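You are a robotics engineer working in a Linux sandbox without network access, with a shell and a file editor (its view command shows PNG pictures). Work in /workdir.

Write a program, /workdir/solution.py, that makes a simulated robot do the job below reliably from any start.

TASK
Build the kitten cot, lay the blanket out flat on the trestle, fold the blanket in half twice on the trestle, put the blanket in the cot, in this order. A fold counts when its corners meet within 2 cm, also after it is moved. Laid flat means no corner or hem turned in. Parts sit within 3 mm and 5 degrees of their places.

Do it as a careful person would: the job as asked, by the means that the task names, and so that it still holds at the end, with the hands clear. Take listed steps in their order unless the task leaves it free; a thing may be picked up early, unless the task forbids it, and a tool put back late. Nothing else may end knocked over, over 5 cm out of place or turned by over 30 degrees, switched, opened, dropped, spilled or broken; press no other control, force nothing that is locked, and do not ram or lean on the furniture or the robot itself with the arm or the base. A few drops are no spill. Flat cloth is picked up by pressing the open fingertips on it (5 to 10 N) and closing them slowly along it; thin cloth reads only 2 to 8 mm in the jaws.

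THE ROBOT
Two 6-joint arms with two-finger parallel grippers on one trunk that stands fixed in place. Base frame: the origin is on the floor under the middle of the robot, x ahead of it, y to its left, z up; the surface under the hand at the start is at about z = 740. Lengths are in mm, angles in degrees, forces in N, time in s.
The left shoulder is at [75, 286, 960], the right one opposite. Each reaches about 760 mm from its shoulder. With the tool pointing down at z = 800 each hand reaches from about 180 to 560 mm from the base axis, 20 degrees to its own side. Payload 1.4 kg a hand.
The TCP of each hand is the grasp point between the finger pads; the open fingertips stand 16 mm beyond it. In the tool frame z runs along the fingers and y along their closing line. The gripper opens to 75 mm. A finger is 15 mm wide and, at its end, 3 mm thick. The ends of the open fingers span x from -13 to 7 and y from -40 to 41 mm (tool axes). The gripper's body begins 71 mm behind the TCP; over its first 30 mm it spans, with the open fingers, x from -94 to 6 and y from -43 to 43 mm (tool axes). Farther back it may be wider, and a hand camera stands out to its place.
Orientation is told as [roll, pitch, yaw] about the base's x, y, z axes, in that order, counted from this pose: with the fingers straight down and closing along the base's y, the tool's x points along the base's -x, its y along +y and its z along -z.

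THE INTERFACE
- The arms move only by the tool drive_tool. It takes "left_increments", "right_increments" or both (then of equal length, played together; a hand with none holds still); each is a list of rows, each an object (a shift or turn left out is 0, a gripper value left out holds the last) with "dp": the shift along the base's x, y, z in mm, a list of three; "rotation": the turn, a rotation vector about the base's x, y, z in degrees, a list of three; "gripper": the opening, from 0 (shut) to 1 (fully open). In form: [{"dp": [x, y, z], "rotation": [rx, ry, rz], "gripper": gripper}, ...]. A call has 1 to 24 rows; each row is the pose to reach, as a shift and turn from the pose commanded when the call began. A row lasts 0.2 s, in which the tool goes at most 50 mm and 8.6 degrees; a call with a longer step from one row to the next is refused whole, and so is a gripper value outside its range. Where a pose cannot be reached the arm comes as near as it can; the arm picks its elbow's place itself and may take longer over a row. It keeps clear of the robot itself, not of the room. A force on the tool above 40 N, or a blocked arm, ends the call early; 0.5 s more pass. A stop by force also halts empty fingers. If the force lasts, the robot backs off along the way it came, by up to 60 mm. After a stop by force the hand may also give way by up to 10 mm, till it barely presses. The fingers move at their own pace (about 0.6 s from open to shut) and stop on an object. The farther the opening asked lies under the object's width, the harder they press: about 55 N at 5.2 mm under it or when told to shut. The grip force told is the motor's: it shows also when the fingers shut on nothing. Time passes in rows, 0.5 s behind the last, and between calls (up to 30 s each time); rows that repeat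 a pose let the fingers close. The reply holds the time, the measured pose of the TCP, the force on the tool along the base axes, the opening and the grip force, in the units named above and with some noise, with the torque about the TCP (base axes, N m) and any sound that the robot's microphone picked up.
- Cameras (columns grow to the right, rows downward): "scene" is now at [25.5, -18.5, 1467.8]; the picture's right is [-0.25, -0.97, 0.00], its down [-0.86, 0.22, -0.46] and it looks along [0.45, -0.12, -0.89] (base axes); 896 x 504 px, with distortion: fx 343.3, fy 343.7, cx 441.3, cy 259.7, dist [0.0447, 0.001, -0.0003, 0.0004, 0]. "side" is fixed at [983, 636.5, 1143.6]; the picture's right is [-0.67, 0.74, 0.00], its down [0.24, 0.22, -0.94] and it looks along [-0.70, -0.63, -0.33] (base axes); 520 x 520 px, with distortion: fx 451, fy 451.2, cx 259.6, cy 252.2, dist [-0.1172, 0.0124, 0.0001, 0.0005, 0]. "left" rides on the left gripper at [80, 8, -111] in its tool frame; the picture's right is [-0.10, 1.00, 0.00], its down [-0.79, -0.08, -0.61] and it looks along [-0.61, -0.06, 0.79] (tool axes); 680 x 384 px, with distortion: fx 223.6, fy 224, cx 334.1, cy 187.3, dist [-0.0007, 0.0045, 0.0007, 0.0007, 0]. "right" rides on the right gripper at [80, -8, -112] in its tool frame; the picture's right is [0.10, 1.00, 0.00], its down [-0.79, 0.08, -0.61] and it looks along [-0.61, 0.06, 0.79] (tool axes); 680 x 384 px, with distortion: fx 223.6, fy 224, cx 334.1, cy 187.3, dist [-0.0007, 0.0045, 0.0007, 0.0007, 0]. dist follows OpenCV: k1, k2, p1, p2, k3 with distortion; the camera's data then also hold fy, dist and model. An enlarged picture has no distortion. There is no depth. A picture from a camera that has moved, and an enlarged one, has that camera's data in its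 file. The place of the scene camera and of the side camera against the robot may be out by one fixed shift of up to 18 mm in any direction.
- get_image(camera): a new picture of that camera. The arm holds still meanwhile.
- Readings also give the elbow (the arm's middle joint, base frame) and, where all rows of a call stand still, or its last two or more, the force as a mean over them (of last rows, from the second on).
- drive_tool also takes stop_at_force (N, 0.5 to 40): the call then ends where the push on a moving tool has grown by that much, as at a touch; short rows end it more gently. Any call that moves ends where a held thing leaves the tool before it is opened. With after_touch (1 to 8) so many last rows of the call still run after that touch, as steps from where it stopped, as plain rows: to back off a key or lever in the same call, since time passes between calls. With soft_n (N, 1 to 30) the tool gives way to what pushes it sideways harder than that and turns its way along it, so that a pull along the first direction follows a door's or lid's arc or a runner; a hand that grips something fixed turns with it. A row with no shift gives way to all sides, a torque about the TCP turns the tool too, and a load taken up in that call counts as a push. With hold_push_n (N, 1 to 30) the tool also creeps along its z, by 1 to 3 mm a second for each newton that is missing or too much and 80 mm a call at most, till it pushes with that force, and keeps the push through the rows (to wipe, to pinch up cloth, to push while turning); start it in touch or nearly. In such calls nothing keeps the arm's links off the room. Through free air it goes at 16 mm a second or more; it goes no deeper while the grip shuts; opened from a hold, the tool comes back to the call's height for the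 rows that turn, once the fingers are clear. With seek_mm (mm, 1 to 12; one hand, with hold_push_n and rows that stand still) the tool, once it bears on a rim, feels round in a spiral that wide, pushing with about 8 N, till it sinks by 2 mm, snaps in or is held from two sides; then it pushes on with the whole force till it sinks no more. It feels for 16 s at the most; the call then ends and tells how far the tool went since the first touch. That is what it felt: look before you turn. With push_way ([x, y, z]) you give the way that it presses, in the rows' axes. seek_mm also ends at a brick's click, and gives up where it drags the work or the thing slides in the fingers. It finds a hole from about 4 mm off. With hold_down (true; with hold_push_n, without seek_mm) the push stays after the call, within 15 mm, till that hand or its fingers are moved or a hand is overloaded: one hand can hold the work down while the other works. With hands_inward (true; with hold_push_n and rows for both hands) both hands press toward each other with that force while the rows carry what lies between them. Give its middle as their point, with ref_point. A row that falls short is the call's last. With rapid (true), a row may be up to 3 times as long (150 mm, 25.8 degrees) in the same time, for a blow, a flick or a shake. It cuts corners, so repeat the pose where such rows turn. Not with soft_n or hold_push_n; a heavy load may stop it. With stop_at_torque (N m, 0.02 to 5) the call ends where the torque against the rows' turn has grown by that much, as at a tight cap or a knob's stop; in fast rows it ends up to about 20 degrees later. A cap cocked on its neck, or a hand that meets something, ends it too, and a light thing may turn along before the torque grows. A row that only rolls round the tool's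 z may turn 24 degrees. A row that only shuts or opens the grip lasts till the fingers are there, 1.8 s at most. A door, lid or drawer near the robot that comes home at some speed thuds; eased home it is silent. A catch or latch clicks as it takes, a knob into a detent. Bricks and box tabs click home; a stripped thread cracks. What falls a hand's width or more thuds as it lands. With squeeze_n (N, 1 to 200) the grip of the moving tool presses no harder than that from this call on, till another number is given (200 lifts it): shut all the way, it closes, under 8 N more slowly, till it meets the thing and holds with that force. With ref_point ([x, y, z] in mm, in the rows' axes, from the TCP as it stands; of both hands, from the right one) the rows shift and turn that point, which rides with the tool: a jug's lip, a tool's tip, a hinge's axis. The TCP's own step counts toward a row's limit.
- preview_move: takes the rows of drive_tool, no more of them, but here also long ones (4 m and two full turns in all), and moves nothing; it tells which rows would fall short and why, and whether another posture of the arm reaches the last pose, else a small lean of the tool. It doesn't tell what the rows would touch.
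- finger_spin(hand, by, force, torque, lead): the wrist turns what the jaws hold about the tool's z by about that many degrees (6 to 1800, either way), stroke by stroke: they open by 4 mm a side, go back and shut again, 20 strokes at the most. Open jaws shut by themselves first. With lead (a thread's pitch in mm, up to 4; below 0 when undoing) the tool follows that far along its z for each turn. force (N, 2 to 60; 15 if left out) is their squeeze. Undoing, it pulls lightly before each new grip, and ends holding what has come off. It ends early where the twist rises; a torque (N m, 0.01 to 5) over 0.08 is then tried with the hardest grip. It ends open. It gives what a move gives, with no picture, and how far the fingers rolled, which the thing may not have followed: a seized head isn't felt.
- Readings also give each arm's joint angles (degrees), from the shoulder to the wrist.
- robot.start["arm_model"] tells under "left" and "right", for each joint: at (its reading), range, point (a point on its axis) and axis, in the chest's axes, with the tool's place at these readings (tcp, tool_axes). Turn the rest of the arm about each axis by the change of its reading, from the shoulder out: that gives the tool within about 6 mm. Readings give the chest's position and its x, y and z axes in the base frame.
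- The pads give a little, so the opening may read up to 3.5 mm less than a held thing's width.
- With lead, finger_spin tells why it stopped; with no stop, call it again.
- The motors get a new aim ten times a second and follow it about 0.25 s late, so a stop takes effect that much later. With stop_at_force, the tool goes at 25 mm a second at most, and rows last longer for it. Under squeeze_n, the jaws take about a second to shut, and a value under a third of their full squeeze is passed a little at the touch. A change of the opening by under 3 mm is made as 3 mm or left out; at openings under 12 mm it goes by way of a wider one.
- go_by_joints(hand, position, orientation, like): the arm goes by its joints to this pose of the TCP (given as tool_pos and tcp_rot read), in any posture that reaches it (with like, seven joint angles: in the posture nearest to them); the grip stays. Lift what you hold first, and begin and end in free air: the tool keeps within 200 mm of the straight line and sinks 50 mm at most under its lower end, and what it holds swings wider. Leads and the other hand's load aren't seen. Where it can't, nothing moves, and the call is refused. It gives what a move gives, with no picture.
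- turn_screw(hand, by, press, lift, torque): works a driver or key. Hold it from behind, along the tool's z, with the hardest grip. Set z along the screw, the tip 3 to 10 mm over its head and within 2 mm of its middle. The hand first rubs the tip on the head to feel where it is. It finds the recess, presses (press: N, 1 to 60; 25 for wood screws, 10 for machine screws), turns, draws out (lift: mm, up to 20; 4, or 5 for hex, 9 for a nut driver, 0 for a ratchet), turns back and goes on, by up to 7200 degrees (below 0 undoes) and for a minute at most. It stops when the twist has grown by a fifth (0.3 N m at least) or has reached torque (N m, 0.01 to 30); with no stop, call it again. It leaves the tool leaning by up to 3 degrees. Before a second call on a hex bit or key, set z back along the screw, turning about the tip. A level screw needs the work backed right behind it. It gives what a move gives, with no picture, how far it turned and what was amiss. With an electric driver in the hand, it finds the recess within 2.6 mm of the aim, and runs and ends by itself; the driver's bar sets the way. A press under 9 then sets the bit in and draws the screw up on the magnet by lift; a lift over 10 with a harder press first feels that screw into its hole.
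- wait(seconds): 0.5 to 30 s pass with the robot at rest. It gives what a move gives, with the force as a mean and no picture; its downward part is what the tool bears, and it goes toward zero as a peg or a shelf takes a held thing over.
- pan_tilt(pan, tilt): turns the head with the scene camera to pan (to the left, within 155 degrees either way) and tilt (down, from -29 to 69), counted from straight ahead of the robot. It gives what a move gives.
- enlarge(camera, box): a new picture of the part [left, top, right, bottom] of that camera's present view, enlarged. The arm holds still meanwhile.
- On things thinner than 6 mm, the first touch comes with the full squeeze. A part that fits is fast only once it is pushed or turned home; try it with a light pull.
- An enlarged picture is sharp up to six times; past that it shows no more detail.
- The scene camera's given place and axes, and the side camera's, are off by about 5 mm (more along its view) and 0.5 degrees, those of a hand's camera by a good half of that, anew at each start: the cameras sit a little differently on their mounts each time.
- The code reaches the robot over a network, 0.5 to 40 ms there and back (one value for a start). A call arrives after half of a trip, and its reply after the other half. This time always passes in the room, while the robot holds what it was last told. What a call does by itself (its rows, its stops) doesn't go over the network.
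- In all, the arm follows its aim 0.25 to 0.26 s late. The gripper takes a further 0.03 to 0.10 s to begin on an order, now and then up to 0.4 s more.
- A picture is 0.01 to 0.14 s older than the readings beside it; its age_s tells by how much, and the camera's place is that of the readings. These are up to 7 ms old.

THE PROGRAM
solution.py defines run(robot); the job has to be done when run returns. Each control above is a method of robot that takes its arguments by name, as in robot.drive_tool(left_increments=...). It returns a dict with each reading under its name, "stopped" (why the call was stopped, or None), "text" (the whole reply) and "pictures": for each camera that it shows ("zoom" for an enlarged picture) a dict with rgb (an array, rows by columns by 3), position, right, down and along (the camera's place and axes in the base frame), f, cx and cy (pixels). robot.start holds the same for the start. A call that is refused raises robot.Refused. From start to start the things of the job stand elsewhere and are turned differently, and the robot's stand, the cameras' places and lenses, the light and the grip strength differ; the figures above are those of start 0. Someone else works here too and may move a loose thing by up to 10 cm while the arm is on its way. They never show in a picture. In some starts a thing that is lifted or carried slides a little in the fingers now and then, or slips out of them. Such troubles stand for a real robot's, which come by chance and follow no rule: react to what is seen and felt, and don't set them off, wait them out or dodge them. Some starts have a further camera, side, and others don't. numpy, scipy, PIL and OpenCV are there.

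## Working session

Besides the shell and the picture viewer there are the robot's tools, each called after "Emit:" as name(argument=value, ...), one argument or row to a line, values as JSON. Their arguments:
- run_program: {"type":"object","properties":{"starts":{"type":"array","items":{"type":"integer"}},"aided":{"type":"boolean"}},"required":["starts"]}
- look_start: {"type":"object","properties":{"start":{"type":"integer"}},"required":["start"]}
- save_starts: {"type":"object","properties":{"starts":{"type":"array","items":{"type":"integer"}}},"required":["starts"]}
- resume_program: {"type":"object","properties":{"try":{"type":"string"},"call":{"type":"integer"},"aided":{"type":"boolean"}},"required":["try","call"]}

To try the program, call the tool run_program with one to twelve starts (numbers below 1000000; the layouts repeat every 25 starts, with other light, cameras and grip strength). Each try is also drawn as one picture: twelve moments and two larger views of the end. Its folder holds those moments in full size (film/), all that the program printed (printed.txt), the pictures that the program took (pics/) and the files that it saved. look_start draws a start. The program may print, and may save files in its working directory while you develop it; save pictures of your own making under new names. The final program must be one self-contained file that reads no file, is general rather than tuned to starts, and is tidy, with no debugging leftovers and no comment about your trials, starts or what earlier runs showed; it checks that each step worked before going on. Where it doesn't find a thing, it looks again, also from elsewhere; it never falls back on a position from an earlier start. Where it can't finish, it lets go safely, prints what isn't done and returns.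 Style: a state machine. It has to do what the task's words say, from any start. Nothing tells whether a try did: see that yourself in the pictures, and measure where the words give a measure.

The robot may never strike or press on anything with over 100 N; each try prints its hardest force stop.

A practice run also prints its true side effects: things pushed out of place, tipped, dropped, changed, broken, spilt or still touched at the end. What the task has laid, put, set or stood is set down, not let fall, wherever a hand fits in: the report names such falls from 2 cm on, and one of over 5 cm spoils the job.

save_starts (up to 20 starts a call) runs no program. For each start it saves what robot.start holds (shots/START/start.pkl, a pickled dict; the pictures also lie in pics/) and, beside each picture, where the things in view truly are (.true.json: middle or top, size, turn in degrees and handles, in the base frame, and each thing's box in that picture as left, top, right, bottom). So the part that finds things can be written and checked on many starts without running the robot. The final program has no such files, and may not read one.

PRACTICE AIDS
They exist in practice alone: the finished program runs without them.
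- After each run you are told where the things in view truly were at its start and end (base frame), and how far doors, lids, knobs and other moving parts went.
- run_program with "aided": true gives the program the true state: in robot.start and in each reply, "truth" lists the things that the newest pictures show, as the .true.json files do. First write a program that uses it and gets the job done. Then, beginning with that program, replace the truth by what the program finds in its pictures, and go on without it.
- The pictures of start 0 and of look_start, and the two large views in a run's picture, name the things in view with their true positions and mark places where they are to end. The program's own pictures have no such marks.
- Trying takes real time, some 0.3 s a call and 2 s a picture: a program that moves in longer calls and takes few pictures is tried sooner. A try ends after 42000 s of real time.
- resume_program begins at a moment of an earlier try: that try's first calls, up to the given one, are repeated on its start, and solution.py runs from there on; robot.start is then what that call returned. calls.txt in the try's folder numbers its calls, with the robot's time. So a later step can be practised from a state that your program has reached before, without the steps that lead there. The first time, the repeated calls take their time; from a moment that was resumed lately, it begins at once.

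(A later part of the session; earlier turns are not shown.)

```bash
cd /workdir && cat src/b_shapes.py src/c_room.py
```

```text
# ---------------------------------------------------------------- rigid shapes and their outlines

def block(xs, ys, zs):
    return np.array(list(itertools.product(xs, ys, zs)), float)


def plate(outline, thickness=9.0):
    return np.array([(x, y, z) for x, z in outline for y in (-thickness / 2, thickness / 2)], float)


def mirrored(outline):
    return list(outline) + [(-x, z) for x, z in outline]


COT_FLOOR, POST_TOP, SLOT_Y, BOARD_HALF = 28.0, 85.0, 172.0, 134.0
COT = [block((-136, 136), (-188, 188), (20, COT_FLOOR))] + [
    part * (sx, sy, 1) for sx in (-1, 1) for sy in (-1, 1) for part in (
        block((136, 147), (0, 157), (12, 59)), block((135.5, 149), (156.5, 188), (0, POST_TOP)),
        block((125.5, 136), (156.5, 166), (COT_FLOOR, POST_TOP)),
        block((125.5, 136), (178, 188), (COT_FLOOR, POST_TOP)))]
COT_BOXES = [block((-136, 136), (-188, 188), (0, COT_FLOOR))] + [
    part * (sx, 1, 1) for sx in (-1, 1) for part in (
        block((136, 147), (-157, 157), (0, 59)), block((125.5, 149), (156.5, 188), (0, POST_TOP)),
        block((125.5, 149), (-188, -156.5), (0, POST_TOP)))]
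COT_RIM = np.r_[block((-149, 149), np.linspace(-188, 188, 9), [20]), block(np.linspace(-149, 149, 7), (-188, 188), [20])]
BOARDS = {
    "headboard": [plate(mirrored([(133, 0), (134, 5), (134, 61), (84.5, 111), (41, 114), (0, 115.5)]))]
    + [plate([(84.5 * s, 111), (75 * s, 149), (41 * s, 114), (60 * s, 100)]) for s in (-1, 1)],
    "footboard": [plate(mirrored([(133, 0), (134, 5), (134, 61), (67, 67.5), (0, 70)]))],
}
PAW = np.array([0.0, 0.0, 72.0])
SEATS = {"headboard": shift(0, SLOT_Y, COT_FLOOR), "footboard": shift(0, -SLOT_Y, COT_FLOOR)}
RACK = block((-80, 80), (-47, 47), (0, 26))
RACK_SLOT = {"headboard": shift(0, 25, 6), "footboard": shift(0, -25, 6)}
LEAFLET = [np.array([(x, y, z) for x in (-210, 210) for y, z in ((0, 0), (3, 0), (133, 265), (136, 265))], float)]


def gripper_shape(hand, gap):
    """The finger ends and the hand camera, and the parts of the hand that may hide them."""
    inner, side = gap / 2 + 0.3, SIDE[hand]
    levels = ((15.4, -5.6, 2.1), (-12.6, -29.4, 7.5), (-28.6, -43.1, 14.5))
    parts = [np.array([(x, s * y, z) for z, back, thickness in pair for x in (back, 5.9)
                       for y in (inner, inner + thickness)])
             for s in (-1, 1) for pair in zip(levels, levels[1:])]
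    along, right = unit([-0.61, -0.061 * side, 0.79]), unit([-0.1 * side, 0.995, 0])
    parts.append(block(*[(-10.1, 10.1)] * 3) @ [right, np.cross(along, right), along] + (86.5, 8.2 * side, -121.6))
    rest = [block((-96, 6), (s * inner, s * (inner + 18)), (-55, -27)) for s in (-1, 1)]
    rest += [block((-98, 8), (-inner - 24, inner + 24), (-78, -50)), block((-92, -10), (-33, 33), (-230, -70)),
             block((-20, 72), (5 * side - 7, 5 * side + 7), (-128, -112))]
    return parts, rest


def tints(rgb, blur=0.8):
    """Log ratios of red and of blue to green, which shade hardly changes."""
    logs = np.log(cv2.GaussianBlur(rgb.astype(np.float32), (0, 0), blur) + 6.0)
    return logs[..., 0] - logs[..., 1], logs[..., 2] - logs[..., 1]


def wooden(picture):
    red, blue = tints(picture.rgb)
    return np.clip(np.minimum(red, -0.1 - blue + np.maximum(0.3 - red, 0)) / 0.5, -0.5, 0.5)


def colourless(picture):
    red, blue = tints(picture.rgb)
    return -np.clip(np.hypot(red - 0.01, 0.5 * (blue + 0.05)) / 0.24, 0.0, 1.0)


def dark_grey(picture):
    plain, light = colourless(picture), cv2.GaussianBlur(picture.rgb[..., 1], (0, 0), 0.8)
    level = np.percentile(light[plain >= np.percentile(plain, 85)], 50)
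    return np.minimum(plain, -np.clip((light / level - 1.4) / 0.8, 0.0, 1.0))


def looks(picture):
    """Tints and brightness together, for a grey thing before any background."""
    red, blue = tints(picture.rgb)
    return np.dstack([red, 0.7 * blue, 0.6 * np.log(cv2.GaussianBlur(picture.rgb[..., 1], (0, 0), 0.8) + 20)])


def hull_of(picture, points):
    pixels = np.clip(picture.pixels(points), -1e4, 1e4)
    order = cv2.convexHull(pixels.astype(np.float32), returnPoints=False).ravel()
    return order, pixels[order]


def within(hull, pixels, margin=0.0):
    edges = np.roll(hull, -1, 0) - hull
    normals = unit(np.stack([edges[:, 1], -edges[:, 0]], 1))
    return (pixels @ normals.T - (hull * normals).sum(1)).max(1) <= margin


def outline(picture, parts, pose, covers=(), spacing=4.0):
    """Points on the visible silhouette of convex parts: in the shape, in the picture, and normals."""
    hulls = [hull_of(picture, apply(pose, part)) for part in parts]
    points, normals = [np.zeros((0, 3))], [np.zeros((0, 2))]
    for part, (order, hull) in zip(parts, hulls):
        for a, b, edge in zip(part[order], part[np.roll(order, -1)], np.roll(hull, -1, 0) - hull):
            count = min(int(norm(edge) / spacing), 300)
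            points.append(a + np.outer((np.arange(count) + 0.5) / max(count, 1), b - a))
            normals.append(np.tile(unit([edge[1], -edge[0]]), (count, 1)))
    points, normals = np.concatenate(points), np.concatenate(normals)
    pixels = picture.pixels(apply(pose, points))
    keep = picture.shows(pixels, 3) & (sample(picture.hidden.view(np.uint8), pixels) == 0)
    for _, hull in hulls:
        keep &= ~within(hull, pixels + 2.0 * normals)
    for cover in covers:
        keep &= ~within(hull_of(picture, cover)[1], pixels, 3.0)
    return points[keep], pixels[keep], normals[keep]


def contrast(image, pixels, normals, width=1.5):
    """The step in an image from outside an outline to inside; for looks, any step that has grey inside."""
    inside = sample(image, pixels - width * normals)
    step = inside - sample(image, pixels + width * normals)
    if image.ndim == 2:
        return step
    size = norm(ndimage.uniform_filter1d(step, 5, axis=0))
    return size / (size + 0.05) * np.clip(1.6 - norm(inside[..., :2] - (0.02, -0.04)) / 0.2, 0, 1) - 0.15


def best_offset(image, pixels, normals, reach):
    """The shift of an outline in the picture that gives it the most contrast."""
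    step = max(1.0, reach / 14.0)
    grid = np.mgrid[-reach:reach + 1:step, -reach:reach + 1:step].reshape(2, -1).T
    some = slice(None, None, max(1, len(pixels) // 200))
    scores = contrast(cv2.GaussianBlur(image, (0, 0), 0.6 * step), pixels[some, None] + grid,
                      normals[some, None], 1.0 + step).mean(0)
    return grid[np.argmax(scores * (1 - 0.1 * (norm(grid) / reach) ** 2))]


def nearest_edges(image, pixels, normals, reach):
    """Distance along each normal to the best edge, and its strength."""
    steps = np.arange(-np.ceil(reach) - 1, np.ceil(reach) + 2)
    response = contrast(image, pixels[:, None] + steps[:, None] * normals[:, None], normals[:, None])
    best = 1 + np.argmax((response * (1 - 0.4 * (steps / steps[-1]) ** 2))[:, 1:-1], 1)
    before, peak, after = (response[np.arange(len(best)), best + i] for i in (-1, 0, 1))
    fraction = np.clip(0.5 * (after - before) / np.maximum(2 * peak - before - after, 1e-3), -1, 1)
    return steps[best] + fraction, peak


def fit_shape(views, pose, reaches, loose, covers=(), swelling=0.01):
    """Refines a shape's pose on its outline in views of (picture, image, parts).

    reaches (mm) say how far off it may be in each round, loose its spread in degrees and mm (own axes),
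    swelling by how many pixels blur may widen it. Gives the pose and the share of the outline that lies on an edge.
    """
    centre = np.concatenate(views[0][2]).mean(0)
    spread = np.concatenate([np.broadcast_to(s, 3) for s in loose] + [np.full(len(views), swelling)])

    def moved(change):
        return pose @ frame(turn(change[:3]), centre + change[3:6]) @ shift(-centre)

    change, support = np.zeros(len(spread)), 0.0
    for stage, share in enumerate((0.5, 0.35, 0.2, 0.1, 0.05, 0.0)):
        matches = []
        for index, (picture, image, parts) in enumerate(views):
            points, pixels, normals = outline(picture, parts, moved(change), covers)
            if len(points) < 10:
                continue
            span = reaches[0] * picture.focal[0] / norm(apply(pose, centre) - picture.eye)
            if stage == 0:
                pixels = pixels + best_offset(image, pixels, normals, span)
            offsets, strength = nearest_edges(image, pixels, normals, 2.0 + share * span)
            weights = np.clip((strength - 0.1) / 0.3, 0, 1) * picture.shows(pixels, 3)
            matches.append((index, picture, points, pixels + offsets[:, None] * normals, normals, weights))
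        if not matches:
            return pose, 0.0

        def misses(trial):
            placed = moved(trial)
            return np.concatenate([((picture.pixels(apply(placed, points)) - goals) * normals).sum(1) + trial[6 + index]
                                   for index, picture, points, goals, normals, _ in matches])

        weights = np.concatenate([match[-1] for match in matches])
        for softness in (8.0, 4.0, 2.0, 1.0, 1.0) if stage else (100.0, 16.0, 8.0, 4.0, 2.0):
            miss = misses(change)
            slopes = np.stack([(misses(change + 0.01 * step) - miss) / 0.01 for step in np.eye(len(change))], 1)
            weighted = slopes.T * (0.2 * weights / (1 + (miss / softness) ** 2))
            change -= np.linalg.solve(weighted @ slopes + np.diag(spread ** -2.0),
                                      weighted @ miss + change / spread ** 2)
        support = np.mean((weights > 0.3) & (np.abs(misses(change)) < 1.5))
    if reaches[1:]:
        return fit_shape(views, moved(change), reaches[1:], loose, covers, swelling)
    return moved(change), support


def fill(picture, solids, scale=1.0):
    """The pixels that convex solids take up."""
    mask = np.zeros((picture.size[::-1] * scale).astype(int), np.uint8)
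    for solid in solids:
        cv2.fillConvexPoly(mask, (hull_of(picture, solid)[1] * scale * 8).astype(np.int32), 1, shift=3)
    return mask.view(bool)


def search_shape(picture, parts, evidence, places, yaws):
    """The standing pose in which a shape covers the most evidence, and the mean evidence there."""
    rng = np.random.default_rng(0)
    sizes = np.array([np.prod(np.sort(np.ptp(part, axis=0))[1:]) for part in parts])
    inner = np.array([rng.dirichlet(np.full(len(parts[i]), 0.15)) @ parts[i]
                      for i in rng.choice(len(parts), 50, p=sizes / sizes.sum())])
    soft = cv2.GaussianBlur(evidence, (0, 0), 1.5)
    scores = np.array([sample(soft, picture.pixels(places[:, None] + inner @ turn(EZ, yaw).T)).mean(1)
                       for yaw in yaws])

    def placed(guess):
        return frame(turn(EZ, guess[2] / 2), at_height(guess, TABLE_Z))

    def covered(guess):
        return evidence[fill(picture, [apply(placed(guess), part) for part in parts])]

    rows, columns = np.unravel_index(np.argsort(-scores, axis=None)[:300], scores.shape)
    guesses = sorted((np.r_[places[j, :2], 2 * yaws[i]] for i, j in zip(rows, columns)),
                     key=lambda guess: -covered(guess).sum())
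    best = min((optimize.minimize(lambda guess: -covered(guess).sum(), guess, method="Nelder-Mead", options={
        "initial_simplex": guess + np.r_[np.zeros((1, 3)), 15 * np.eye(3)], "xatol": 0.5, "fatol": 5, "maxfev": 150})
        for guess in guesses[:12:3]), key=lambda result: result.fun).x
    return placed(best), covered(best).sum() / max(len(covered(best)), 1)


# ---------------------------------------------------------------- clearances

class Boxes:
    """A set of obstacles, each given as a pose and the points that it spans there."""

    def __init__(self, items):
        self.items = list(items)

    def __add__(self, other):
        return Boxes(self.items + other.items)

    def distance(self, points):
        nearest = np.full(np.shape(points)[:-1], 1e3)
        for pose, corners in self.items:
            low, high = corners.min(0), corners.max(0)
            beyond = np.abs(apply(inverse(pose), points) - (low + high) / 2) - (high - low) / 2
            nearest = np.minimum(nearest, norm(np.maximum(beyond, 0)) + np.minimum(beyond.max(-1), 0))
        return nearest

    def solids(self):
        return [apply(pose, corners) for pose, corners in self.items]


BEAM = block((-100, 160), (-402, 402), (840, 900))
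BODY = Boxes((np.eye(4), part) for part in (block((-100, 170), (-412, 412), (830, 910)),
                                            block((-90, 0), (-45, 45), (0, 1600)),
                                            block((-90, 80), (-80, 100), (1430, 1600))))
TABLE_TOP = Boxes([(np.eye(4), block((-2000, 2000), (-2000, 2000), (0, TABLE_Z)))])
FINGER_BALLS = np.array([(0, 2, 11, 5), (-5, 3, -2, 8), (-5, 6, -24, 11), (-28, 5, -20, 9),
                         (-8, 11, -48, 14), (-45, 11, -46, 14), (-82, 11, -52, 14)], float)
HAND_BALLS = np.array([(-15, 25, -78, 22), (-15, -25, -78, 22), (-73, 25, -80, 25), (-73, -25, -80, 25),
                       (-44, 0, -115, 34), (-50, 0, -166, 44), (86, 0, -120, 22), (40, 0, -120, 12)], float)
LINK_BALLS = np.array([(0, 0.25, 0, 36), (0, 0.45, 0, 36), (0, 0.65, 0, 38), (0, 0.83, 0, 43), (1, 0, 0, 48),
                       (1, 0.14, 30, 48), (1, 0.28, 48, 52), (1, 0.47, 35, 40), (1, 0.65, 22, 33),
                       (1, 0.82, 11, 33), (2, 0, 0, 45), (2, 0.85, 45, 34)])


def hand_balls(gap):
    return np.concatenate([HAND_BALLS] + [(FINGER_BALLS + (0, gap / 2, 0, 0)) * (1, s, 1, 1) for s in (-1, 1)])


def arm_balls(hand, joints, gap=75.0, load=(), fingers=True):
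    """Centres and radii of balls that cover the arm, its hand and a load (balls in the tool's frame)."""
    points, pose = arm_points(hand, joints)
    local = np.r_[hand_balls(gap) if fingers else HAND_BALLS, np.reshape(load, (-1, 4))]
    link, share = LINK_BALLS[:, 0].astype(int), LINK_BALLS[:, 1:2]
    spans = np.diff(points, axis=-2)[..., link, :]
    crooks = np.cross(unit(spans), about(2, np.radians(joints[..., :1]))[..., 1])
    centres = points[..., link, :] + share * spans + LINK_BALLS[:, 2:3] * crooks
    return np.concatenate([centres, apply(pose, local[:, :3])], -2), np.r_[LINK_BALLS[:, 3], local[:, 3]]


def clearance(balls, boxes):
    return (boxes.distance(balls[0]) - balls[1]).min(-1)


def between(first, second):
    """The least distance between two sets of balls."""
    distances = norm(first[0][..., :, None, :] - second[0][..., None, :, :])
    return (distances - first[1][:, None] - second[1]).min((-1, -2))


def sight(eye, points, balls):
    """For each point, by how much the line of sight to it passes the balls."""
    rays, centres = unit(points - eye), balls[0] - eye
    along = np.clip(rays @ np.swapaxes(centres, -1, -2), 40, norm(points - eye)[..., None])
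    return (norm(centres[..., None, :, :] - along[..., None] * rays[..., None, :]) - balls[1]).min(-1)


def shade(picture, balls, grow=0.0):
    """The pixels that balls hide."""
    mask = np.zeros(picture.size[::-1], np.uint8)
    ahead = (balls[0] - picture.eye) @ picture.pose[:3, 2] > balls[1] + grow + 10
    for centre, radius in zip(balls[0][ahead], balls[1][ahead]):
        ray = unit(centre - picture.eye)
        across = unit(np.cross(ray, picture.pose[:3, 0] + 0.01))
        rim = Rotation.from_rotvec(np.outer(np.arange(12) * np.pi / 6, ray)).apply(across * (radius + grow))
        cv2.fillConvexPoly(mask, hull_of(picture, centre + rim)[1].astype(np.int32), 1)
    return mask.view(bool)
```

```bash
cd /workdir && cat src/d_rig.py src/f_reach.py
```

```text
# ---------------------------------------------------------------- the robot

class Trouble(Exception):
    """A step did not work out."""


class Stopped(Trouble):
    """The robot ended a move early."""


class Calibration:
    """How an arm's readings differ from where it is: a shift, and a zero and a gain for each joint."""

    SPREAD = np.r_[12, 12, 6, 0.5, 0.5, 0.5, 3, 3, 3, np.full(6, 0.008)]
    MIDDLE = np.array([0, 30, 90, 40, 0, 0])

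    def __init__(self, hand, values=np.zeros(15)):
        self.hand, self.values = hand, values

    def _error(self, joints):
        return self.values[3:9] + self.values[9:] * (joints - self.MIDDLE)

    def joints(self, told):
        joints = solve_arm(self.hand, shift(self.values[:3]) @ told)[0]
        return joints + self._error(joints)

    def told(self, joints):
        return shift(-self.values[:3]) @ tool_pose(self.hand, joints - self._error(joints))


class Rig:
    """Moves the arms to absolute poses and takes pictures, both corrected by what it has measured."""

    ROW_MM, ROW_DEGREES, ROWS = 46.0, 7.8, 24
    STIFFNESS = np.array([80.0, 80.0, 80.0, 10.0, 10.0, 10.0]) * 1000

    def __init__(self, robot):
        self.robot = robot
        self.reading = robot.start
        self.calibration = {hand: Calibration(hand) for hand in HANDS}
        self.bias = unbiased(HANDS)
        self.command = {hand: self.told(hand) for hand in HANDS}
        self.sent, self.goal, self.queue = dict(self.command), dict(self.command), []
        self.opening = {hand: self.gap(hand) for hand in HANDS}
        self.load = {hand: () for hand in HANDS}
        self.gains, self.correction = np.ones(3), np.eye(4)
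        self.view = Picture(robot.start["pictures"]["scene"])
        self.hand_views = {hand: Picture(robot.start["pictures"][hand], correction=inverse(self.told(hand)))
                           for hand in HANDS}

    def told(self, hand):
        rotation = Rotation.from_euler("xyz", self.reading[hand + "_tcp_rot"], True).as_matrix()
        return frame(rotation @ DOWN, self.reading[hand + "_tool_pos"])

    def solve(self, hand, poses):
        joints, slack = solve_arm(hand, poses)
        return joints, np.minimum(slack, solve_arm(hand, self.calibration[hand].told(joints))[1])

    def joints(self, hand):
        return self.calibration[hand].joints(self.told(hand))

    def pose(self, hand):
        return tool_pose(hand, self.joints(hand))

    def gap(self, hand):
        return self.reading[hand + "_finger_gap"]

    def posture(self, hand):
        return solve_arm(hand, self.goal[hand])[0]

    def balls(self, hand):
        return arm_balls(hand, self.posture(hand), self.opening[hand], self.load[hand])

    def lean(self, hand, force):
        """The bias with which the soft joints push with a force at the fingertips."""
        tips = tip(tool_pose(hand, self.posture(hand) + np.r_[np.zeros((1, 6)), 0.1 * np.eye(6)]))
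        return self.bias[hand] + np.degrees((tips[1:] - tips[0]) / np.radians(0.1) @ force / self.STIFFNESS)

    def play(self, paths, grips=None, pace=1.0, bias=None, rows=1, more=False, **options):
        """Plays joint paths of equal length together, easing in and out.

        grips gives a hand's opening, or its openings spread over the move; bias the joint angles
        by which the command is to lie past the path's end. With more, the move goes out with the next one.
        """
        bias = {hand: (bias or {}).get(hand, self.bias[hand]) for hand in paths}
        motor, effort = {}, 1e-6
        for hand, path in paths.items():
            aims = solve_arm(hand, self.calibration[hand].told(path))[0]
            first = solve_arm(hand, self.command[hand])[0] - aims[0]
            motor[hand] = np.clip(aims + np.linspace(first, bias[hand], len(path)), *MOTOR_RANGE[hand].T)
            poses = tool_pose(hand, motor[hand])
            turns = Rotation.from_matrix(poses[1:, :3, :3] @ poses[:-1, :3, :3].swapaxes(1, 2)).magnitude()
            effort = np.maximum.reduce([effort + 0 * turns, np.degrees(turns) / self.ROW_DEGREES,
                                        norm(np.diff(poses[:, :3, 3], axis=0)) / self.ROW_MM / pace,
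                                        np.abs(np.diff(motor[hand], axis=0)).max(1) / 12.0])
        spent = np.r_[0, np.cumsum(effort)]
        rows = max(rows, int(np.ceil(spent[-1] + min(2.0, 1.5 * np.sqrt(spent[-1])))))
        speeds = np.minimum(np.minimum(np.arange(1, rows + 1), np.arange(rows, 0, -1)), 3)
        while spent[-1] * speeds.max() / speeds.sum() > 1:
            speeds = np.insert(speeds, len(speeds) // 2, speeds.max())
        marks = spent[-1] * np.cumsum(speeds) / speeds.sum()
        rows = [{} for _ in marks]
        for hand, path in paths.items():
            track = tool_pose(hand, np.stack([np.interp(marks, spent, q) for q in motor[hand].T], 1))
            grip = np.ravel((grips or {}).get(hand, self.opening[hand]))
            openings = np.interp(np.linspace(0, 1, len(marks) + 1)[1:], np.linspace(0, 1, len(grip)), grip)
            for row, pose, opening in zip(rows, track, openings):
                row[hand] = pose, opening
            self.command[hand], self.opening[hand] = rows[-1][hand]
            self.goal[hand], self.bias[hand] = tool_pose(hand, path[-1]), bias[hand]
        self.queue += rows
        while self.queue and not more:
            self._send(options)

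    def _send(self, options):
        rows, self.queue = self.queue[:self.ROWS], self.queue[self.ROWS:]
        hands = [hand for hand in HANDS if any(hand in row for row in rows)]
        increments = {}
        for hand in hands:
            start, step = self.sent[hand], {"dp": [0, 0, 0]}
            for row in rows:
                if hand in row:
                    pose, opening = row[hand]
                    step = {"dp": (pose[:3, 3] - start[:3, 3]).round(3).tolist(),
                            "rotation": turn_vector(pose[:3, :3] @ start[:3, :3].T).round(3).tolist(),
                            "gripper": float(np.clip(opening / 75.0, 0, 1))}
                    self.sent[hand] = pose
                increments.setdefault(hand + "_increments", []).append(step)
        self.reading = self.robot.drive_tool(**increments, **options)
        stop = self.reading["stopped"]
        short = "out of reach" in self.reading["text"] and re.search(r"\b%d\b" % len(rows), self.reading["text"].split("can:")[1].split("(")[0])
        if stop or short:
            self.queue = []
            for hand in HANDS:
                self.stand(hand)
            raise Stopped(stop or "a pose was out of reach")

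    def stand(self, hand):
        """Commands a hand to where it is, so that its command is known again after a stop."""
        pose, reading = self.told(hand), self.reading
        with contextlib.suppress(self.robot.Refused):
            self.reading = self.robot.go_by_joints(hand=hand, position=reading[hand + "_tool_pos"],
                                                   orientation=reading[hand + "_tcp_rot"], like=reading[hand + "_joint angles"])
        trace("stand", hand, self.reading is not reading, apart(pose, self.told(hand)))
        self.sent[hand] = self.command[hand] = pose
        self.goal[hand], self.bias[hand] = tool_pose(hand, self.calibration[hand].joints(pose)), np.zeros(6)
        self.opening[hand] = self.gap(hand) * (self.reading[hand + "_grasp_force"] < 10)

    def move(self, goals, grips=None, **options):
        """Moves hands in straight lines, each to a pose or through equally many poses."""
        self.play({hand: solve_arm(hand, dense([self.goal[hand], *np.reshape(goal, (-1, 4, 4))]))[0]
                   for hand, goal in goals.items()}, grips, **options)

    def stay(self, hands, grips=None, **options):
        self.move({hand: self.goal[hand] for hand in hands}, grips, **options)

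    def sag(self, hands, share=1.0):
        """The bias that takes out what leaves the hands off their goals."""
        return {hand: np.clip(self.bias[hand] + share * (self.posture(hand) - self.joints(hand)),
                              -MOST_BIAS, MOST_BIAS) for hand in hands}

    def settle(self, hands, tolerance=2.0, rounds=3):
        probes = np.array([(0, 0, 16), (60, 0, 0), (0, 60, 0)])
        for _ in range(rounds):
            off = [hand for hand in hands
                   if norm(apply(self.goal[hand], probes) - apply(self.pose(hand), probes)).max() > tolerance]
            if off:
                self.stay(off, bias=self.sag(off))

    def detours(self, hand, start, end):
        """Pairs of postures to pass on the way: the straight way first, then ever wider ones."""
        rng, thirds, ends = np.random.default_rng(0), np.linspace(start, end, 4)[1:3], tool_pose(hand, np.array([start, end]))
        yield thirds
        for attempt in range(1, 300):
            lift = np.array([0, -1, -0.3, 0, 0, 0]) * min(attempt, 4) * 6
            stray = (rng.normal(size=6) + 0.5 * rng.normal(size=(2, 6))) * min(max(attempt - 4, 0) ** 0.7 * 2, 40)
            stops = np.clip(thirds + lift + stray, *(MOTOR_RANGE[hand] + (6, -6)).T)
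            yield stops
            aside = shift(rng.normal((0, 0, 40), min(30 + 2 * attempt, 110), (2, 3)))
            joints, slack = self.solve(hand, aside @ ends @ shift(-50 * EZ))
            yield np.where(slack[:, None] > 5, joints, stops)

    def route(self, hand, end, boxes, opening, margin):
        """A clear joint path to a posture; None if there is none."""
        start, other = self.posture(hand), self.balls(OTHER[hand])

        def room(path):
            balls = arm_balls(hand, path, opening, self.load[hand])
            return np.minimum(clearance(balls, boxes), between(balls, other) - 14)

        shares = np.linspace(0, 1, 49)
        ends = np.minimum(room(np.array([start, end])) - 2, margin)
        needed = np.interp(shares, [0, 0.25, 0.75, 1], [ends[0], margin, margin, ends[1]])
        if between(arm_balls(hand, end, opening), other) < -15:
            return None
        for stops in self.detours(hand, start, end):
            path = np.stack([np.interp(shares, np.linspace(0, 1, 4), q) for q in np.r_[[start], stops, [end]].T], 1)
            wrists = arm_points(hand, path)[0][:, 3] - ARM_BASE[hand]
            ahead = wrists[:, 0] * np.cos(np.radians(path[:, 0])) + wrists[:, 1] * np.sin(np.radians(path[:, 0]))
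            if ahead.min() > min(80, ahead[0] - 1, ahead[-1] - 1) and (room(path) >= needed).all():
                return path
        return None if margin < 15 else self.route(hand, end, boxes, opening, margin / 2)

    def travel(self, goals, boxes, grips=None, **options):
        """Takes hands through free air to poses, together where their ways are clear of each other."""
        openings = {**self.opening, **(grips or {})}
        paths = {hand: self.route(hand, solve_arm(hand, pose)[0], boxes, openings[hand], 26) for hand, pose in goals.items()}
        paths = {hand: path for hand, path in paths.items() if path is not None}
        if not paths:
            raise Trouble("no clear way for the arm")
        if len(paths) == 2:
            gaps = between(*(arm_balls(hand, paths[hand], 75, self.load[hand]) for hand in HANDS))
            if gaps.min() < min(35, gaps[0] - 2, gaps[-1] - 2):
                paths.popitem()
        self.play(paths, grips, bias=unbiased(hand for hand in paths if not len(self.load[hand])), **options)
        if len(paths) < len(goals):
            self.travel({hand: pose for hand, pose in goals.items() if hand not in paths}, boxes, grips, **options)

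    def look(self):
        self.view = Picture(self.robot.get_image(camera="scene")["pictures"]["scene"], self.gains, self.correction)
        return self.view

    def close_up(self, points, margin=4, camera="scene"):
        view, gains, correction = self.view, self.gains, self.correction
        if camera in HANDS:
            view, gains, correction = self.hand_views[camera], 1.0, self.pose(camera) @ inverse(self.told(camera))
            points = apply(inverse(self.pose(camera)), points)
        pixels = view.pixels(points)
        low = np.clip(pixels.min(0) - margin, 0, view.size - 20)
        high = np.clip(pixels.max(0) + margin, low + 20, view.size)
        reply = self.robot.enlarge(camera=camera, box=[int(v) for v in np.r_[low, high]])
        return Picture(reply["pictures"]["zoom"], gains, correction)


def unbiased(hands):
    return {hand: np.zeros(6) for hand in hands}


def dense(poses, steps=8):
    """Tool poses between the given ones, with the fingertips going in straight lines."""
    ends = np.asarray(poses) @ shift(TIP)
    between_them = [blend(a, b, (i + 1) / steps) for a, b in zip(ends, ends[1:]) for i in range(steps)]
    return np.array([ends[0]] + between_them) @ shift(-TIP)


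# ---------------------------------------------------------------- choosing the hand's attitude along a path

def attitudes(twists, sways, nods):
    """Turns of the tool about the vertical, about its closing line and across that line."""
    angles = block(twists, sways, nods)
    return angles, Rotation.from_euler("ZXY", angles[:, [0, 2, 1]], True).as_matrix() @ DOWN


def pinching(nod):
    return attitudes(np.arange(-50, 51, 10), np.arange(-55, 56, 5), (nod - 4, nod, nod + 4))


FREE = attitudes(np.arange(-90, 91, 15), *[(-110, -95, -80, -65, -50, -36, -24, -12, 0, 12, 24, 36, 50, 65, 80, 95, 110)] * 2)


class Station:
    """A point on a fingertip path.

    closing is the heading of the jaws' closing line and nod how far the fingers should point that way;
    care weighs leaving that attitude: by twisting, by swaying about the closing line and by nodding.
    Where the point can't be reached, it may give by so many mm toward the middle of the arm's range.
    shown are points that the arm should not hide from the head camera.
    """

    def __init__(self, point, closing, nod=0.0, care=(0.2, 0.2, 0.2), choices=FREE, opening=0.0, margin=12.0,
                 back=0.0, give=240, shown=None, sway=0.0):
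        self.point, self.closing, self.nod, self.care = np.asarray(point, float), closing, nod, care
        self.choices, self.opening, self.margin, self.back, self.give = choices, opening, margin, back, give
        self.shown, self.sway = shown, sway

    def options(self, rig, hand, boxes, flip):
        """The postures that may serve, and their costs; flip turns the hand by half a turn."""
        angles, turns = self.choices
        turns = turn(EZ, self.closing - 90) @ turns
        easier = unit(at_height(ARM_BASE[hand] + 300 * EX, min(self.point[2], 1100)) - self.point)
        for give in range(0, self.give + 1, 15):
            poses = frame(turns @ turn(EZ, 180 * flip), self.point + give * easier - turns @ (TIP + self.back * EY))
            joints, slack = rig.solve(hand, poses)
            costs = (((angles - (0, self.sway, self.nod)) * self.care / 20) ** 2).sum(1) + (np.maximum(14 - slack, 0) / 8) ** 2
            order = np.argsort(costs)
            order = order[slack[order] > 4][:600]
            joints, poses, costs = joints[order], poses[order], costs[order] + give / 3
            balls = arm_balls(hand, joints, self.opening)
            room = np.minimum.reduce([clearance(balls, boxes), clearance(arm_balls(hand, joints, fingers=False), TABLE_TOP),
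                                      3 * (apply(poses, [(-96, 0, -45)])[:, 0, 2] - TABLE_Z - 10)]) - self.margin
            if (room > 0).any():
                break
        if self.shown is not None:
            costs += np.clip(25 - sight(rig.view.eye, self.shown, balls), 0, 50).sum(1) / 12
        return joints[room > 0], (costs + (np.maximum(20 - room, 0) / 14) ** 2)[room > 0]


def arm_gap(hand, joints, others):
    return between(arm_balls(hand, joints, 50), arm_balls(OTHER[hand], others, 50))


def jostling(gaps):
    return (np.maximum(60 - gaps, 0) / 20) ** 2 + (np.maximum(38 - gaps, 0) / 3) ** 2


def best_path(hand, options, start, others):
    """The best postures among the options of a row of stations, and their cost; others are the other arm's postures."""
    layers, totals, before = [], np.zeros(1), None if start is None else start[None]
    for index, (joints, costs) in enumerate(options):
        if not len(joints):
            return np.inf, None
        if others is not None:
            costs = costs + jostling(arm_gap(hand, joints, others[index]))
        joints, costs = joints[np.argsort(costs)[:250]], np.sort(costs)[:250]
        steps = np.zeros((1, len(joints))) if before is None else (((joints - before[:, None]) / 50) ** 2).sum(-1)
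        layers.append((joints, np.argmin(totals[:, None] + steps, 0)))
        totals, before = (totals[:, None] + steps).min(0) + costs, joints
    path, best = [], np.argmin(totals)
    for joints, back in reversed(layers):
        path.insert(0, joints[best])
        best = back[best]
    return totals.min(), np.array(path)


def plan_paths(rig, stations, boxes, flips=None, crowded=False):
    """Paths for one hand or for two that keep clear of each other: (cost, {hand: poses}, {hand: flip}).

    With flips given, the hands already hold something and go on from where they are.
    With crowded, a hand that has no stations can't make way.
    """
    options = {hand: {flip: [station.options(rig, hand, boxes, flip) for station in row]
                      for flip in ([flips[hand]] if flips else (0, 1))} for hand, row in stations.items()}
    still = {OTHER[hand]: np.tile(rig.posture(OTHER[hand]), (len(row), 1)) for hand, row in stations.items() if crowded}

    def plan(hand, others):
        return min((best_path(hand, row, rig.posture(hand) if flips else None, others) + (flip,)
                    for flip, row in options[hand].items()), key=lambda found: found[0])

    def in_turn(hands):
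        costs, postures, chosen = {}, dict(still), {}
        for hand in hands:
            costs[hand], postures[hand], chosen[hand] = plan(hand, postures.get(OTHER[hand]))
            if postures[hand] is None:
                return np.inf, {}, {}, np.inf
        paths, gap = {hand: tool_pose(hand, joints) for hand, joints in postures.items()}, np.inf
        if len(paths) == 2:
            gap = arm_gap("left", *(solve_arm(hand, dense(paths[hand], 4))[0] for hand in HANDS)).min()
        cost = sum(costs.values()) + jostling(gap) if gap > 20 else np.inf
        return cost, {hand: paths[hand] for hand in stations}, chosen, gap

    best = in_turn(stations)
    if len(stations) == 2 and best[3] < 70:
        best = min(in_turn(HANDS * 2), in_turn(HANDS[::-1] * 2), key=lambda found: found[0])
    return best[:3]
```

```bash
cd /workdir && cat src/e_survey.py
```

```text
# ---------------------------------------------------------------- finding the things

HAND_MARKS = np.array([(0, 38, 0), (0, -38, 0), (86, 0, -120)], float)
STANDING = ((0.01, 0.01, 5), (20, 20, 0.05))
RESTS = [np.array(q, float) for q in ((135, 35, 55, 80, 0, 0), (-15, 5, 80, 75, 0, 0), (100, -12, 95, 80, 0, 0))]


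def rest_pose(hand, which=0):
    return tool_pose(hand, RESTS[which] * (SIDE[hand], 1, 1, 1, 1, 1))


def colour_masks(picture):
    red, blue = tints(picture.rgb)
    light = cv2.GaussianBlur(picture.rgb[..., 1], (0, 0), 0.8)
    green = (red < -0.11) & (blue > -0.42) & (blue < -0.04)
    level = np.median(light[green]) if green.any() else 100.0
    return {"green": green, "lawn": (red < 0) & (blue < -0.45),
            "wood": (red > 0.13) & (red < 0.5) & (blue < -0.3),
            "cloth": (red > 0.17) & (blue > -0.14) & (red + blue > 0.17),
            "white": (np.abs(red - 0.02) < 0.11) & (blue > -0.26) & (light > min(1.05 * level, 150))}


def largest(mask, share=1.0):
    """The largest patch of a mask, with those that have a given share of its size."""
    labels = ndimage.label(mask)[0]
    sizes = np.bincount(labels.ravel(), mask.ravel())
    return (sizes >= max(share * sizes.max(), 1))[labels]


def opened(mask, size):
    return cv2.morphologyEx(mask.view(np.uint8), cv2.MORPH_OPEN, np.ones((size, size), np.uint8)).view(bool)


class Outline:
    """The blanket's silhouette, laid onto the trestle: points 2 mm apart, counter-clockwise."""

    def __init__(self, picture, on_table, needed=True, level=TABLE_Z + 4):
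        self.picture, self.points = picture, np.zeros((0, 3))
        mask = opened(colour_masks(picture)["cloth"], 3).view(np.uint8)
        mask = cv2.morphologyEx(mask, cv2.MORPH_CLOSE, np.ones((3, 3), np.uint8))
        rims = [picture.on_level(rim[:, 0], level) for rim in
                cv2.findContours(mask, cv2.RETR_EXTERNAL, cv2.CHAIN_APPROX_NONE)[0] if len(rim) > 60]
        rims = [rim for rim in rims if on_table(rim).mean() > 0.5 and abs(enclosed(rim)) > 8000]
        if rims:
            rim = max(rims, key=lambda rim: abs(enclosed(rim)))
            rim = ndimage.gaussian_filter1d(rim if enclosed(rim) > 0 else rim[::-1], 1.5, axis=0, mode="wrap")
            rim = np.r_[rim, rim[:1]]
            run = np.r_[0, np.cumsum(norm(np.diff(rim, axis=0)))]
            self.points = np.stack([np.interp(np.arange(0, run[-1] - 1, 2.0), run, c) for c in rim.T], 1)
            self.area = enclosed(self.points)
        elif needed:
            raise Trouble("the blanket is not in sight")

    def tips(self):
        """The points where the outline sticks out, the most corner-like first."""
        points, tips = self.points, []
        bend = turning(points, 12)
        for index in np.flatnonzero((bend == ndimage.maximum_filter1d(bend, 21, mode="wrap")) & (bend > 35)):
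            near = (index + np.arange(-4, 5)) % len(points)
            tips.append(Tip(points, near[np.argmax(turning(points, 4)[near])]))
        return sorted(tips, key=lambda tip: -tip.score)


class Tip:
    """A point of an outline, with the two edges that meet there and how much it looks like a true corner."""

    def __init__(self, points, index):
        self.index, self.point = index, points[index]
        arms = [points[(index + way * np.arange(2, 16)) % len(points)] for way in (1, -1)]
        self.edges = unit([arm[-4:].mean(0) - arm[:4].mean(0) for arm in arms])
        self.inward = heading(self.edges.sum(0))
        self.angle = np.degrees(np.arccos(self.edges[0] @ self.edges[1]))
        self.bow = max(np.abs(np.cross(edge, arm - arm.mean(0))[:, 2]).max() for edge, arm in zip(self.edges, arms))
        self.score = np.exp(-((self.angle - 88) / 22) ** 2 - (self.bow / 1.5) ** 2)


def turning(points, span):
    """By how many degrees a closed line turns left over a span of points on either side."""
    before, after = points - np.roll(points, span, 0), np.roll(points, -span, 0) - points
    return np.degrees(np.arctan2(np.cross(before, after)[:, 2], (before * after).sum(1)))


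def enclosed(points):
    return np.cross(points, np.roll(points, -1, 0))[:, 2].sum() / 2


class Scene:
    """Where the things of the job are, as far as they have been seen."""

    def __init__(self, rig):
        self.rig = rig
        self.table = self.table_size = self.cot = self.leaflet = self.rack = self.heap = None
        self.boards, self.seated, self.sightings = {}, [], {hand: [] for hand in HANDS}

    def boxes(self, *left_out):
        items = [(pose, np.concatenate(BOARDS[name])) for name, pose in self.boards.items() if name not in left_out]
        if self.cot is not None and "cot" not in left_out:
            items += [(self.cot, part) for part in COT_BOXES]
        if self.heap is not None and "blanket" not in left_out:
            items.append(self.heap)
        if self.rack is not None and "rack" not in left_out:
            items.append((self.rack, RACK))
        if self.leaflet is not None and "leaflet" not in left_out:
            items.append((self.leaflet @ frame(turn(EX, -26.6)), block((-210, 210), (0, 110), (0, 297))))
        return BODY + Boxes(items + ([] if "table" in left_out else TABLE_TOP.items))

    def rest(self, hands=HANDS, which=0):
        self.rig.travel({hand: rest_pose(hand, which) for hand in hands}, self.boxes())

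    def step_aside(self, hands, points):
        """Moves arms as little as it takes for the head camera to see the points."""
        rig, goals = self.rig, {}
        for hand in hands:
            if sight(rig.view.eye, points, rig.balls(hand)).min() > 12:
                continue
            now = rig.posture(hand)
            joints = np.array([(SIDE[hand] * swing, *bends, 0, np.clip(now[5] + SIDE[hand] * swing - now[0], -100, 100))
                               for swing in range(-40, 146, 5)
                               for bends in ((-12, 110, 70), (10, 95, 65), (35, 60, 70), (60, 30, 60))], float)
            balls = arm_balls(hand, joints)
            costs = (np.abs(joints - now).max(1) + 6 * np.maximum(15 - sight(rig.view.eye, points, balls).min(1), 0)
                     + 1e3 * (np.minimum(clearance(balls, self.boxes()), between(balls, rig.balls(OTHER[hand]))) < 35))
            goals[hand] = tool_pose(hand, joints[np.argmin(costs)])
        if goals:
            rig.travel(goals, self.boxes())

    def make_way(self, hand, poses):
        """Takes the other arm out of the way of a hand that is to go to these poses."""
        rig = self.rig
        balls = arm_balls(hand, solve_arm(hand, np.asarray(poses))[0], load=rig.load[hand])
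        for which in (2, 0):
            if between(balls, rig.balls(OTHER[hand])).min() < 80:
                self.rest([OTHER[hand]], which)

    def close_up(self, subject, points, camera="scene"):
        """A close-up of the cot or of a board, in which the robot and the other boards count as hidden."""
        rig = self.rig
        picture = rig.close_up(points, 8, camera)
        solids = [apply(pose, part * (1.02, 1.6, 1.03)) for name, pose in self.boards.items() if name != subject
                  for part in BOARDS[name]]
        for hand in HANDS:
            if subject == "cot" and len(rig.load[hand]):
                solids.append(apply(rig.pose(hand), rig.load[hand][:, None, :3] + block(*[(-8, 8)] * 3)).reshape(-1, 3))
            picture.hidden |= shade(picture, arm_balls(hand, rig.joints(hand), rig.gap(hand)), 3 if hand == camera else 9)
        picture.hidden |= fill(picture, solids + ([] if camera in HANDS else [BEAM + 3 * EX]))
        return picture

    def view_from(self, hand, name, pose):
        """Views of a board over the cot by a hand's camera, whose place is taken from the cot."""
        solids = [apply(pose, part) for part in BOARDS[name]]
        picture = self.close_up(name, np.concatenate([apply(self.cot, COT_RIM), *solids]), hand)
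        seen, support = fit_shape([(picture, wooden(picture), COT)], self.cot, (25, 8), (1, 6), solids, 1.0)
        trace("view", support, (inverse(self.cot) @ seen)[:3, 3], turn_vector((inverse(self.cot) @ seen)[:3, :3]))
        if support < 0.5:
            return []
        picture.pose = self.cot @ inverse(seen) @ picture.pose
        face = [part[part[:, 1] * apply(inverse(pose), picture.eye)[1] > 0] for part in BOARDS[name]]
        return [(picture, looks(picture), parts) for parts in (face, BOARDS[name])]

    def see_board(self, name, guess, loose, lookout=None):
        """The pose of a board near a guess, or None; a second view may come from the lookout hand."""
        picture = self.close_up(name, apply(guess, np.concatenate(BOARDS[name])))
        picture.hidden |= fill(picture, [apply(pose, solid) for pose, solid in ((self.rack, RACK), (self.leaflet, LEAFLET[0]))
                                         if pose is not None])
        views = [(picture, colourless(picture), BOARDS[name])] + (self.view_from(lookout, name, guess) if lookout else [])
        sides = [apply(self.cot, part) for part in COT_BOXES[1:]]
        for picture, _, _ in views:
            picture.hidden |= fill(picture, [side for side in sides if apply(inverse(guess), side)[:, 2].max() > 0
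                                             and guess[2, 3] < TABLE_Z + POST_TOP + 25])
        pose, support = fit_shape(views, guess, (24, 6), loose, swelling=1.0)
        trace("board", name, support, (inverse(guess) @ pose)[:3, 3], turn_vector((inverse(guess) @ pose)[:3, :3]), board=name, pose=inverse(self.cot) @ pose, show=(picture, BOARDS[name], pose))
        return pose if support > (0.7 if len(views) > 1 else 0.55) else None

    def balance_colours(self):
        """Scales the colours so that the robot's own grey beam has none."""
        view = self.rig.view
        pixels = view.pixels(block(np.linspace(60, 135, 12), np.linspace(-200, 200, 40), [900]))
        colour = np.median(sample(cv2.blur(view.rgb, (5, 5)), pixels[view.shows(pixels, 3)]), 0)
        if np.isfinite(colour).all():
            self.rig.gains = self.rig.gains * np.clip(colour[1] / colour, 0.8, 1.25)

    def find_table(self, view):
        top = largest(opened(colour_masks(view)["green"], 5), 0.06)
        if top.sum() < 0.04 * top.size:
            return False
        rim = np.concatenate(cv2.findContours(top.view(np.uint8), cv2.RETR_EXTERNAL, cv2.CHAIN_APPROX_NONE)[0])
        centre, size, angle = cv2.minAreaRect(view.on_level(rim[:, 0], TABLE_Z)[:, :2].astype(np.float32))
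        angle += 90 * (size[0] > size[1])
        angle += 180 * (toward(angle)[:2] @ centre < 0)
        self.table, self.table_size = frame(turn(EZ, angle), at_height(centre, TABLE_Z)), np.sort(size)
        return True

    def face_table(self):
        """Turns the head to the trestle, where it then stays."""
        rig = self.rig
        for pan in (None, 0, 50, -50):
            if pan is not None:
                rig.reading = rig.robot.pan_tilt(pan=pan, tilt=55)
            if self.find_table(rig.look()):
                ahead = unit(at_height(self.table[:3, 3], 0)) + self.table[:3, 0]
                rig.reading = rig.robot.pan_tilt(pan=float(heading(ahead)) - 4, tilt=55)
                if self.find_table(rig.look()):
                    return
        raise Trouble("the trestle is not in sight")

    def places(self, step, inset):
        x, y = self.table_size / 2 - inset
        return apply(self.table, block(np.arange(-x, x, step), np.arange(-y, y, step), [0]))

    def evidence(self, colour, hidden=()):
        """+1 where the head camera shows a colour, -1 where it shows another, 0 where it can't tell."""
        view = self.rig.view
        masks = colour_masks(view)
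        against = np.any([mask for name, mask in masks.items() if name not in (colour, "wood")], 0)
        unseen = fill(view, [BEAM, *hidden])
        for hand in HANDS:
            unseen |= shade(view, self.rig.balls(hand), 6)
            shoulder, elbow = arm_points(hand, self.rig.joints(hand))[0][:2]
            unseen |= shade(view, (np.linspace(shoulder, elbow, 8), np.full(8, 40)))
        return (masks[colour].astype(np.float32) - against) * ~unseen

    def find_cot(self):
        """Measures the cot where it was last seen, or else searches the trestle for it."""
        for guess in (self.cot, None):
            if guess is None:
                guess, _ = search_shape(self.rig.look(), COT, self.evidence("wood"), self.places(30, 120),
                                        np.arange(0, 180, 10))
                old = self.table[:3, 0] if self.cot is None else self.cot[:3, 1]
                guess = guess @ frame(turn(EZ, 180 * (guess[:3, 1] @ old < 0)))
            picture = self.close_up("cot", apply(guess, np.concatenate(COT)))
            guess, support = fit_shape([(picture, wooden(picture), COT)], guess, (30, 10),
                                       (2, 20) if self.cot is None else STANDING)
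            trace("cot", guess[:3, 3], heading(guess[:3, 0]), support)
            if support > 0.5:
                self.cot = guess
                self.boards.update({name: guess @ SEATS[name] for name in self.seated})
                return
        raise Trouble("the cot is not in sight")

    def level_camera(self):
        """Corrects the head camera so that the cot stands level on the trestle."""
        rig = self.rig
        change = shift(rig.view.eye) @ frame(turn(np.degrees(np.cross(self.cot[:3, 2], EZ)))) @ shift(-rig.view.eye)
        change = shift(0, 0, TABLE_Z - (change @ self.cot)[2, 3]) @ change
        rig.correction, rig.view.pose, self.cot = (change @ pose for pose in (rig.correction, rig.view.pose, self.cot))

    def find_leaflet(self):
        view = self.rig.view
        yaws = heading(self.table[:3, 0]) - 90 + np.arange(-48, 49, 8)
        pose, score = search_shape(view, LEAFLET, self.evidence("white"), self.places(25, 130), yaws)
        if score > 0.4:
            pose, support = fit_shape([(view, colourless(view), LEAFLET)], pose, (40, 12), STANDING)
            trace("leaflet", pose[:3, 3], heading(pose[:3, 0]), score, support)
            self.leaflet = pose

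    def find_rack(self, names):
        """Finds the rack by the boards that still stand in it."""
        parts = [apply(RACK_SLOT[name], part) for name in names for part in BOARDS[name]]
        hidden = [] if self.leaflet is None else [apply(self.leaflet, LEAFLET[0] * (1.04, 1.1, 1.03) + (0, -8, 0))]
        hidden += [apply(pose, part) for name, pose in self.boards.items() if name not in names for part in BOARDS[name]]
        view = self.rig.view
        evidence = self.evidence("white", hidden)
        evidence *= fill(view, [apply(self.table, block(*[(-s / 2 + 8, s / 2 - 8) for s in self.table_size], [0]))])
        places = self.places(14, 60)
        near = cv2.dilate(opened(evidence > 0, 2).view(np.uint8), np.ones((31, 31), np.uint8))
        places = places[sample(near, view.pixels(places + 50 * EZ)) > 0]
        if not len(places):
            return False
        pose, score = search_shape(view, parts, evidence, places, np.arange(0, 360, 6))
        picture = self.rig.close_up(apply(pose, np.concatenate(parts)), 8)
        pose, support = fit_shape([(picture, colourless(picture), parts)], pose, (14, 5), ((0.2, 0.2, 4), (15, 15, 1)))
        trace("rack", pose[:3, 3], heading(pose[:3, 0]), score, support)
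        if support > 0.55:
            self.rack = pose
            self.boards.update({name: pose @ RACK_SLOT[name] for name in names})
        return support > 0.55

    def seek_rack(self, names):
        for which in range(len(RESTS)):
            if which:
                self.rest(which=which)
                self.rig.look()
            if self.find_rack(names):
                return
        raise Trouble("the boards are not in sight")

    def see_hand(self, hand, reach):
        """The pose of a hand as the head camera sees it, or None."""
        rig = self.rig
        pose = rig.pose(hand)
        parts, rest = gripper_shape(hand, rig.gap(hand))
        picture = rig.close_up(apply(pose, np.concatenate(parts)), 16)
        pose, support = fit_shape([(picture, dark_grey(picture), parts)], pose, (reach,), (3, 8),
                                  [apply(pose, part) for part in rest])
        pose, support = fit_shape([(picture, dark_grey(picture), parts)], pose, (reach / 2, 5), (3, 8),
                                  [apply(pose, part) for part in rest])
        trace("hand", hand, pose[:3, 3] - rig.pose(hand)[:3, 3], support)
        return pose if support > 0.65 else None

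    def showing_postures(self, hand, count):
        """Varied postures over the work in which the head camera sees the fingers and the hand's camera."""
        rig, eye, rng = self.rig, self.rig.view.eye, np.random.default_rng(count)
        spots = apply(self.table, rng.uniform((-330, -480, 60), (60, 420, 230), (40000, 3)))
        turns = Rotation.from_euler("xyz", rng.uniform(-1, 1, (len(spots), 3)) * (50, 60, 130), True).as_matrix()
        poses = frame(turns @ DOWN, spots)
        joints, slack = rig.solve(hand, poses)
        joints, poses = joints[slack > 12], poses[slack > 12]
        marks = apply(poses, HAND_MARKS)
        behind = eye + (marks - eye) * (eye[2] - TABLE_Z) / (eye[2] - marks[..., 2:])
        facing = np.einsum("nij,ni->nj", poses[:, :3, :3], unit(eye - poses[:, :3, 3]))
        centres, radii = arm_balls(hand, joints, fingers=False)
        joints = joints[self.on_table(behind, 40).all(1)
                        & ((behind[..., 0] > 240) | (np.abs(behind[..., 1]) > 620)).all(1)
                        & (facing[:, 2] > -0.75) & (np.abs(facing[:, 1]) < 0.75)
                        & (sight(eye, behind, (centres[:, :-2], radii[:-2])).min(1) > 22)
                        & (sight(eye, behind, rig.balls(OTHER[hand])).min(1) > 30)
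                        & (clearance(arm_balls(hand, joints), self.boxes()) > 40)]
        spread = np.c_[joints[:, 3:] * (1, 1, 0.5), tool_pose(hand, joints)[:, :3, 3] / 3]
        chosen = [np.argmin(norm(spread - spread.mean(0)))]
        while len(chosen) < count:
            nearest = np.min([norm(spread - spread[i]) for i in chosen], 0)
            chosen.append(np.argsort(nearest)[int(0.97 * len(nearest))])
        trace("postures", hand, len(joints))
        tour = [rig.joints(hand)]
        while chosen:
            tour.append(joints[chosen.pop(int(np.argmin(np.abs(joints[chosen] - tour[-1]).max(1))))])
        return tour[1:]

    def check_hand(self, hand, reach=14):
        """Adds a sighting of a hand, if there is one to be had, and refits its arm's calibration."""
        rig, seen = self.rig, self.see_hand(hand, reach)
        if seen is None:
            return
        marks = apply(seen, HAND_MARKS)
        self.sightings[hand].append((rig.told(hand), marks))
        told, marks = map(np.array, zip(*self.sightings[hand]))
        rays = unit(marks - rig.view.eye)

        def misses(values):
            error = apply(tool_pose(hand, Calibration(hand, values).joints(told)), HAND_MARKS) - marks - 3.0 * rays
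            error -= 0.7 * rays * (error * rays).sum(-1, keepdims=True)
            return np.r_[np.ravel(error / (1 + (error / 3) ** 2) ** 0.25) / 1.5, values / Calibration.SPREAD]

        fit = optimize.least_squares(misses, rig.calibration[hand].values, x_scale=Calibration.SPREAD)
        trace("calibration", hand, len(told), fit.x[:9], fit.cost)
        aim = rig.calibration[hand].told(rig.posture(hand))
        rig.calibration[hand] = Calibration(hand, fit.x)
        rig.goal[hand] = tool_pose(hand, rig.calibration[hand].joints(aim))

    def calibrate(self):
        """Shows each hand to the head camera in several postures."""
        rig = self.rig
        for hand in HANDS:
            for count in (7, 10):
                if len(self.sightings[hand]) < 5:
                    for posture in self.showing_postures(hand, count):
                        rig.travel({hand: tool_pose(hand, posture)}, self.boxes(), {hand: 75}, more=True)
                        rig.stay([hand])
                        self.check_hand(hand, 40 if len(self.sightings[hand]) < 3 else 20)
            if len(self.sightings[hand]) < 4:
                raise Trouble("the %s hand was not seen well enough" % hand)
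            self.rest([hand], 2)

    def find_blanket(self):
        """The blanket's outline, from a close-up of where it was or else from a search of the trestle."""
        rig = self.rig
        for search in (self.heap is None, True):
            if search:
                around = Outline(rig.look(), self.on_table).points
            else:
                around = apply(self.heap[0], self.heap[1] * (1, 1, 0))
            picture = rig.close_up(around, 14)
            outline = Outline(picture, self.on_table, search)
            if len(outline.points) and picture.shows(picture.pixels(outline.points), 3).all():
                break
        self.expect_blanket(outline.points)
        return outline

    def expect_blanket(self, points):
        centre, size, angle = cv2.minAreaRect(np.asarray(points)[:, :2].astype(np.float32))
        self.heap = (frame(turn(EZ, angle), at_height(centre, TABLE_Z)),
                     block(*[(-s / 2, s / 2) for s in size], (0, 75)))

    def on_table(self, points, inset=0.0):
        return (np.abs(apply(inverse(self.table), points)[..., :2]) < self.table_size / 2 - inset).all(-1)

    def survey(self):
        self.balance_colours()
        self.rest()
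        self.face_table()
        self.find_cot()
        self.level_camera()
        self.find_table(self.rig.view)
        self.find_leaflet()
        self.find_blanket()
        self.seek_rack(list(BOARDS))
        self.rest(which=2)
        self.calibrate()
```

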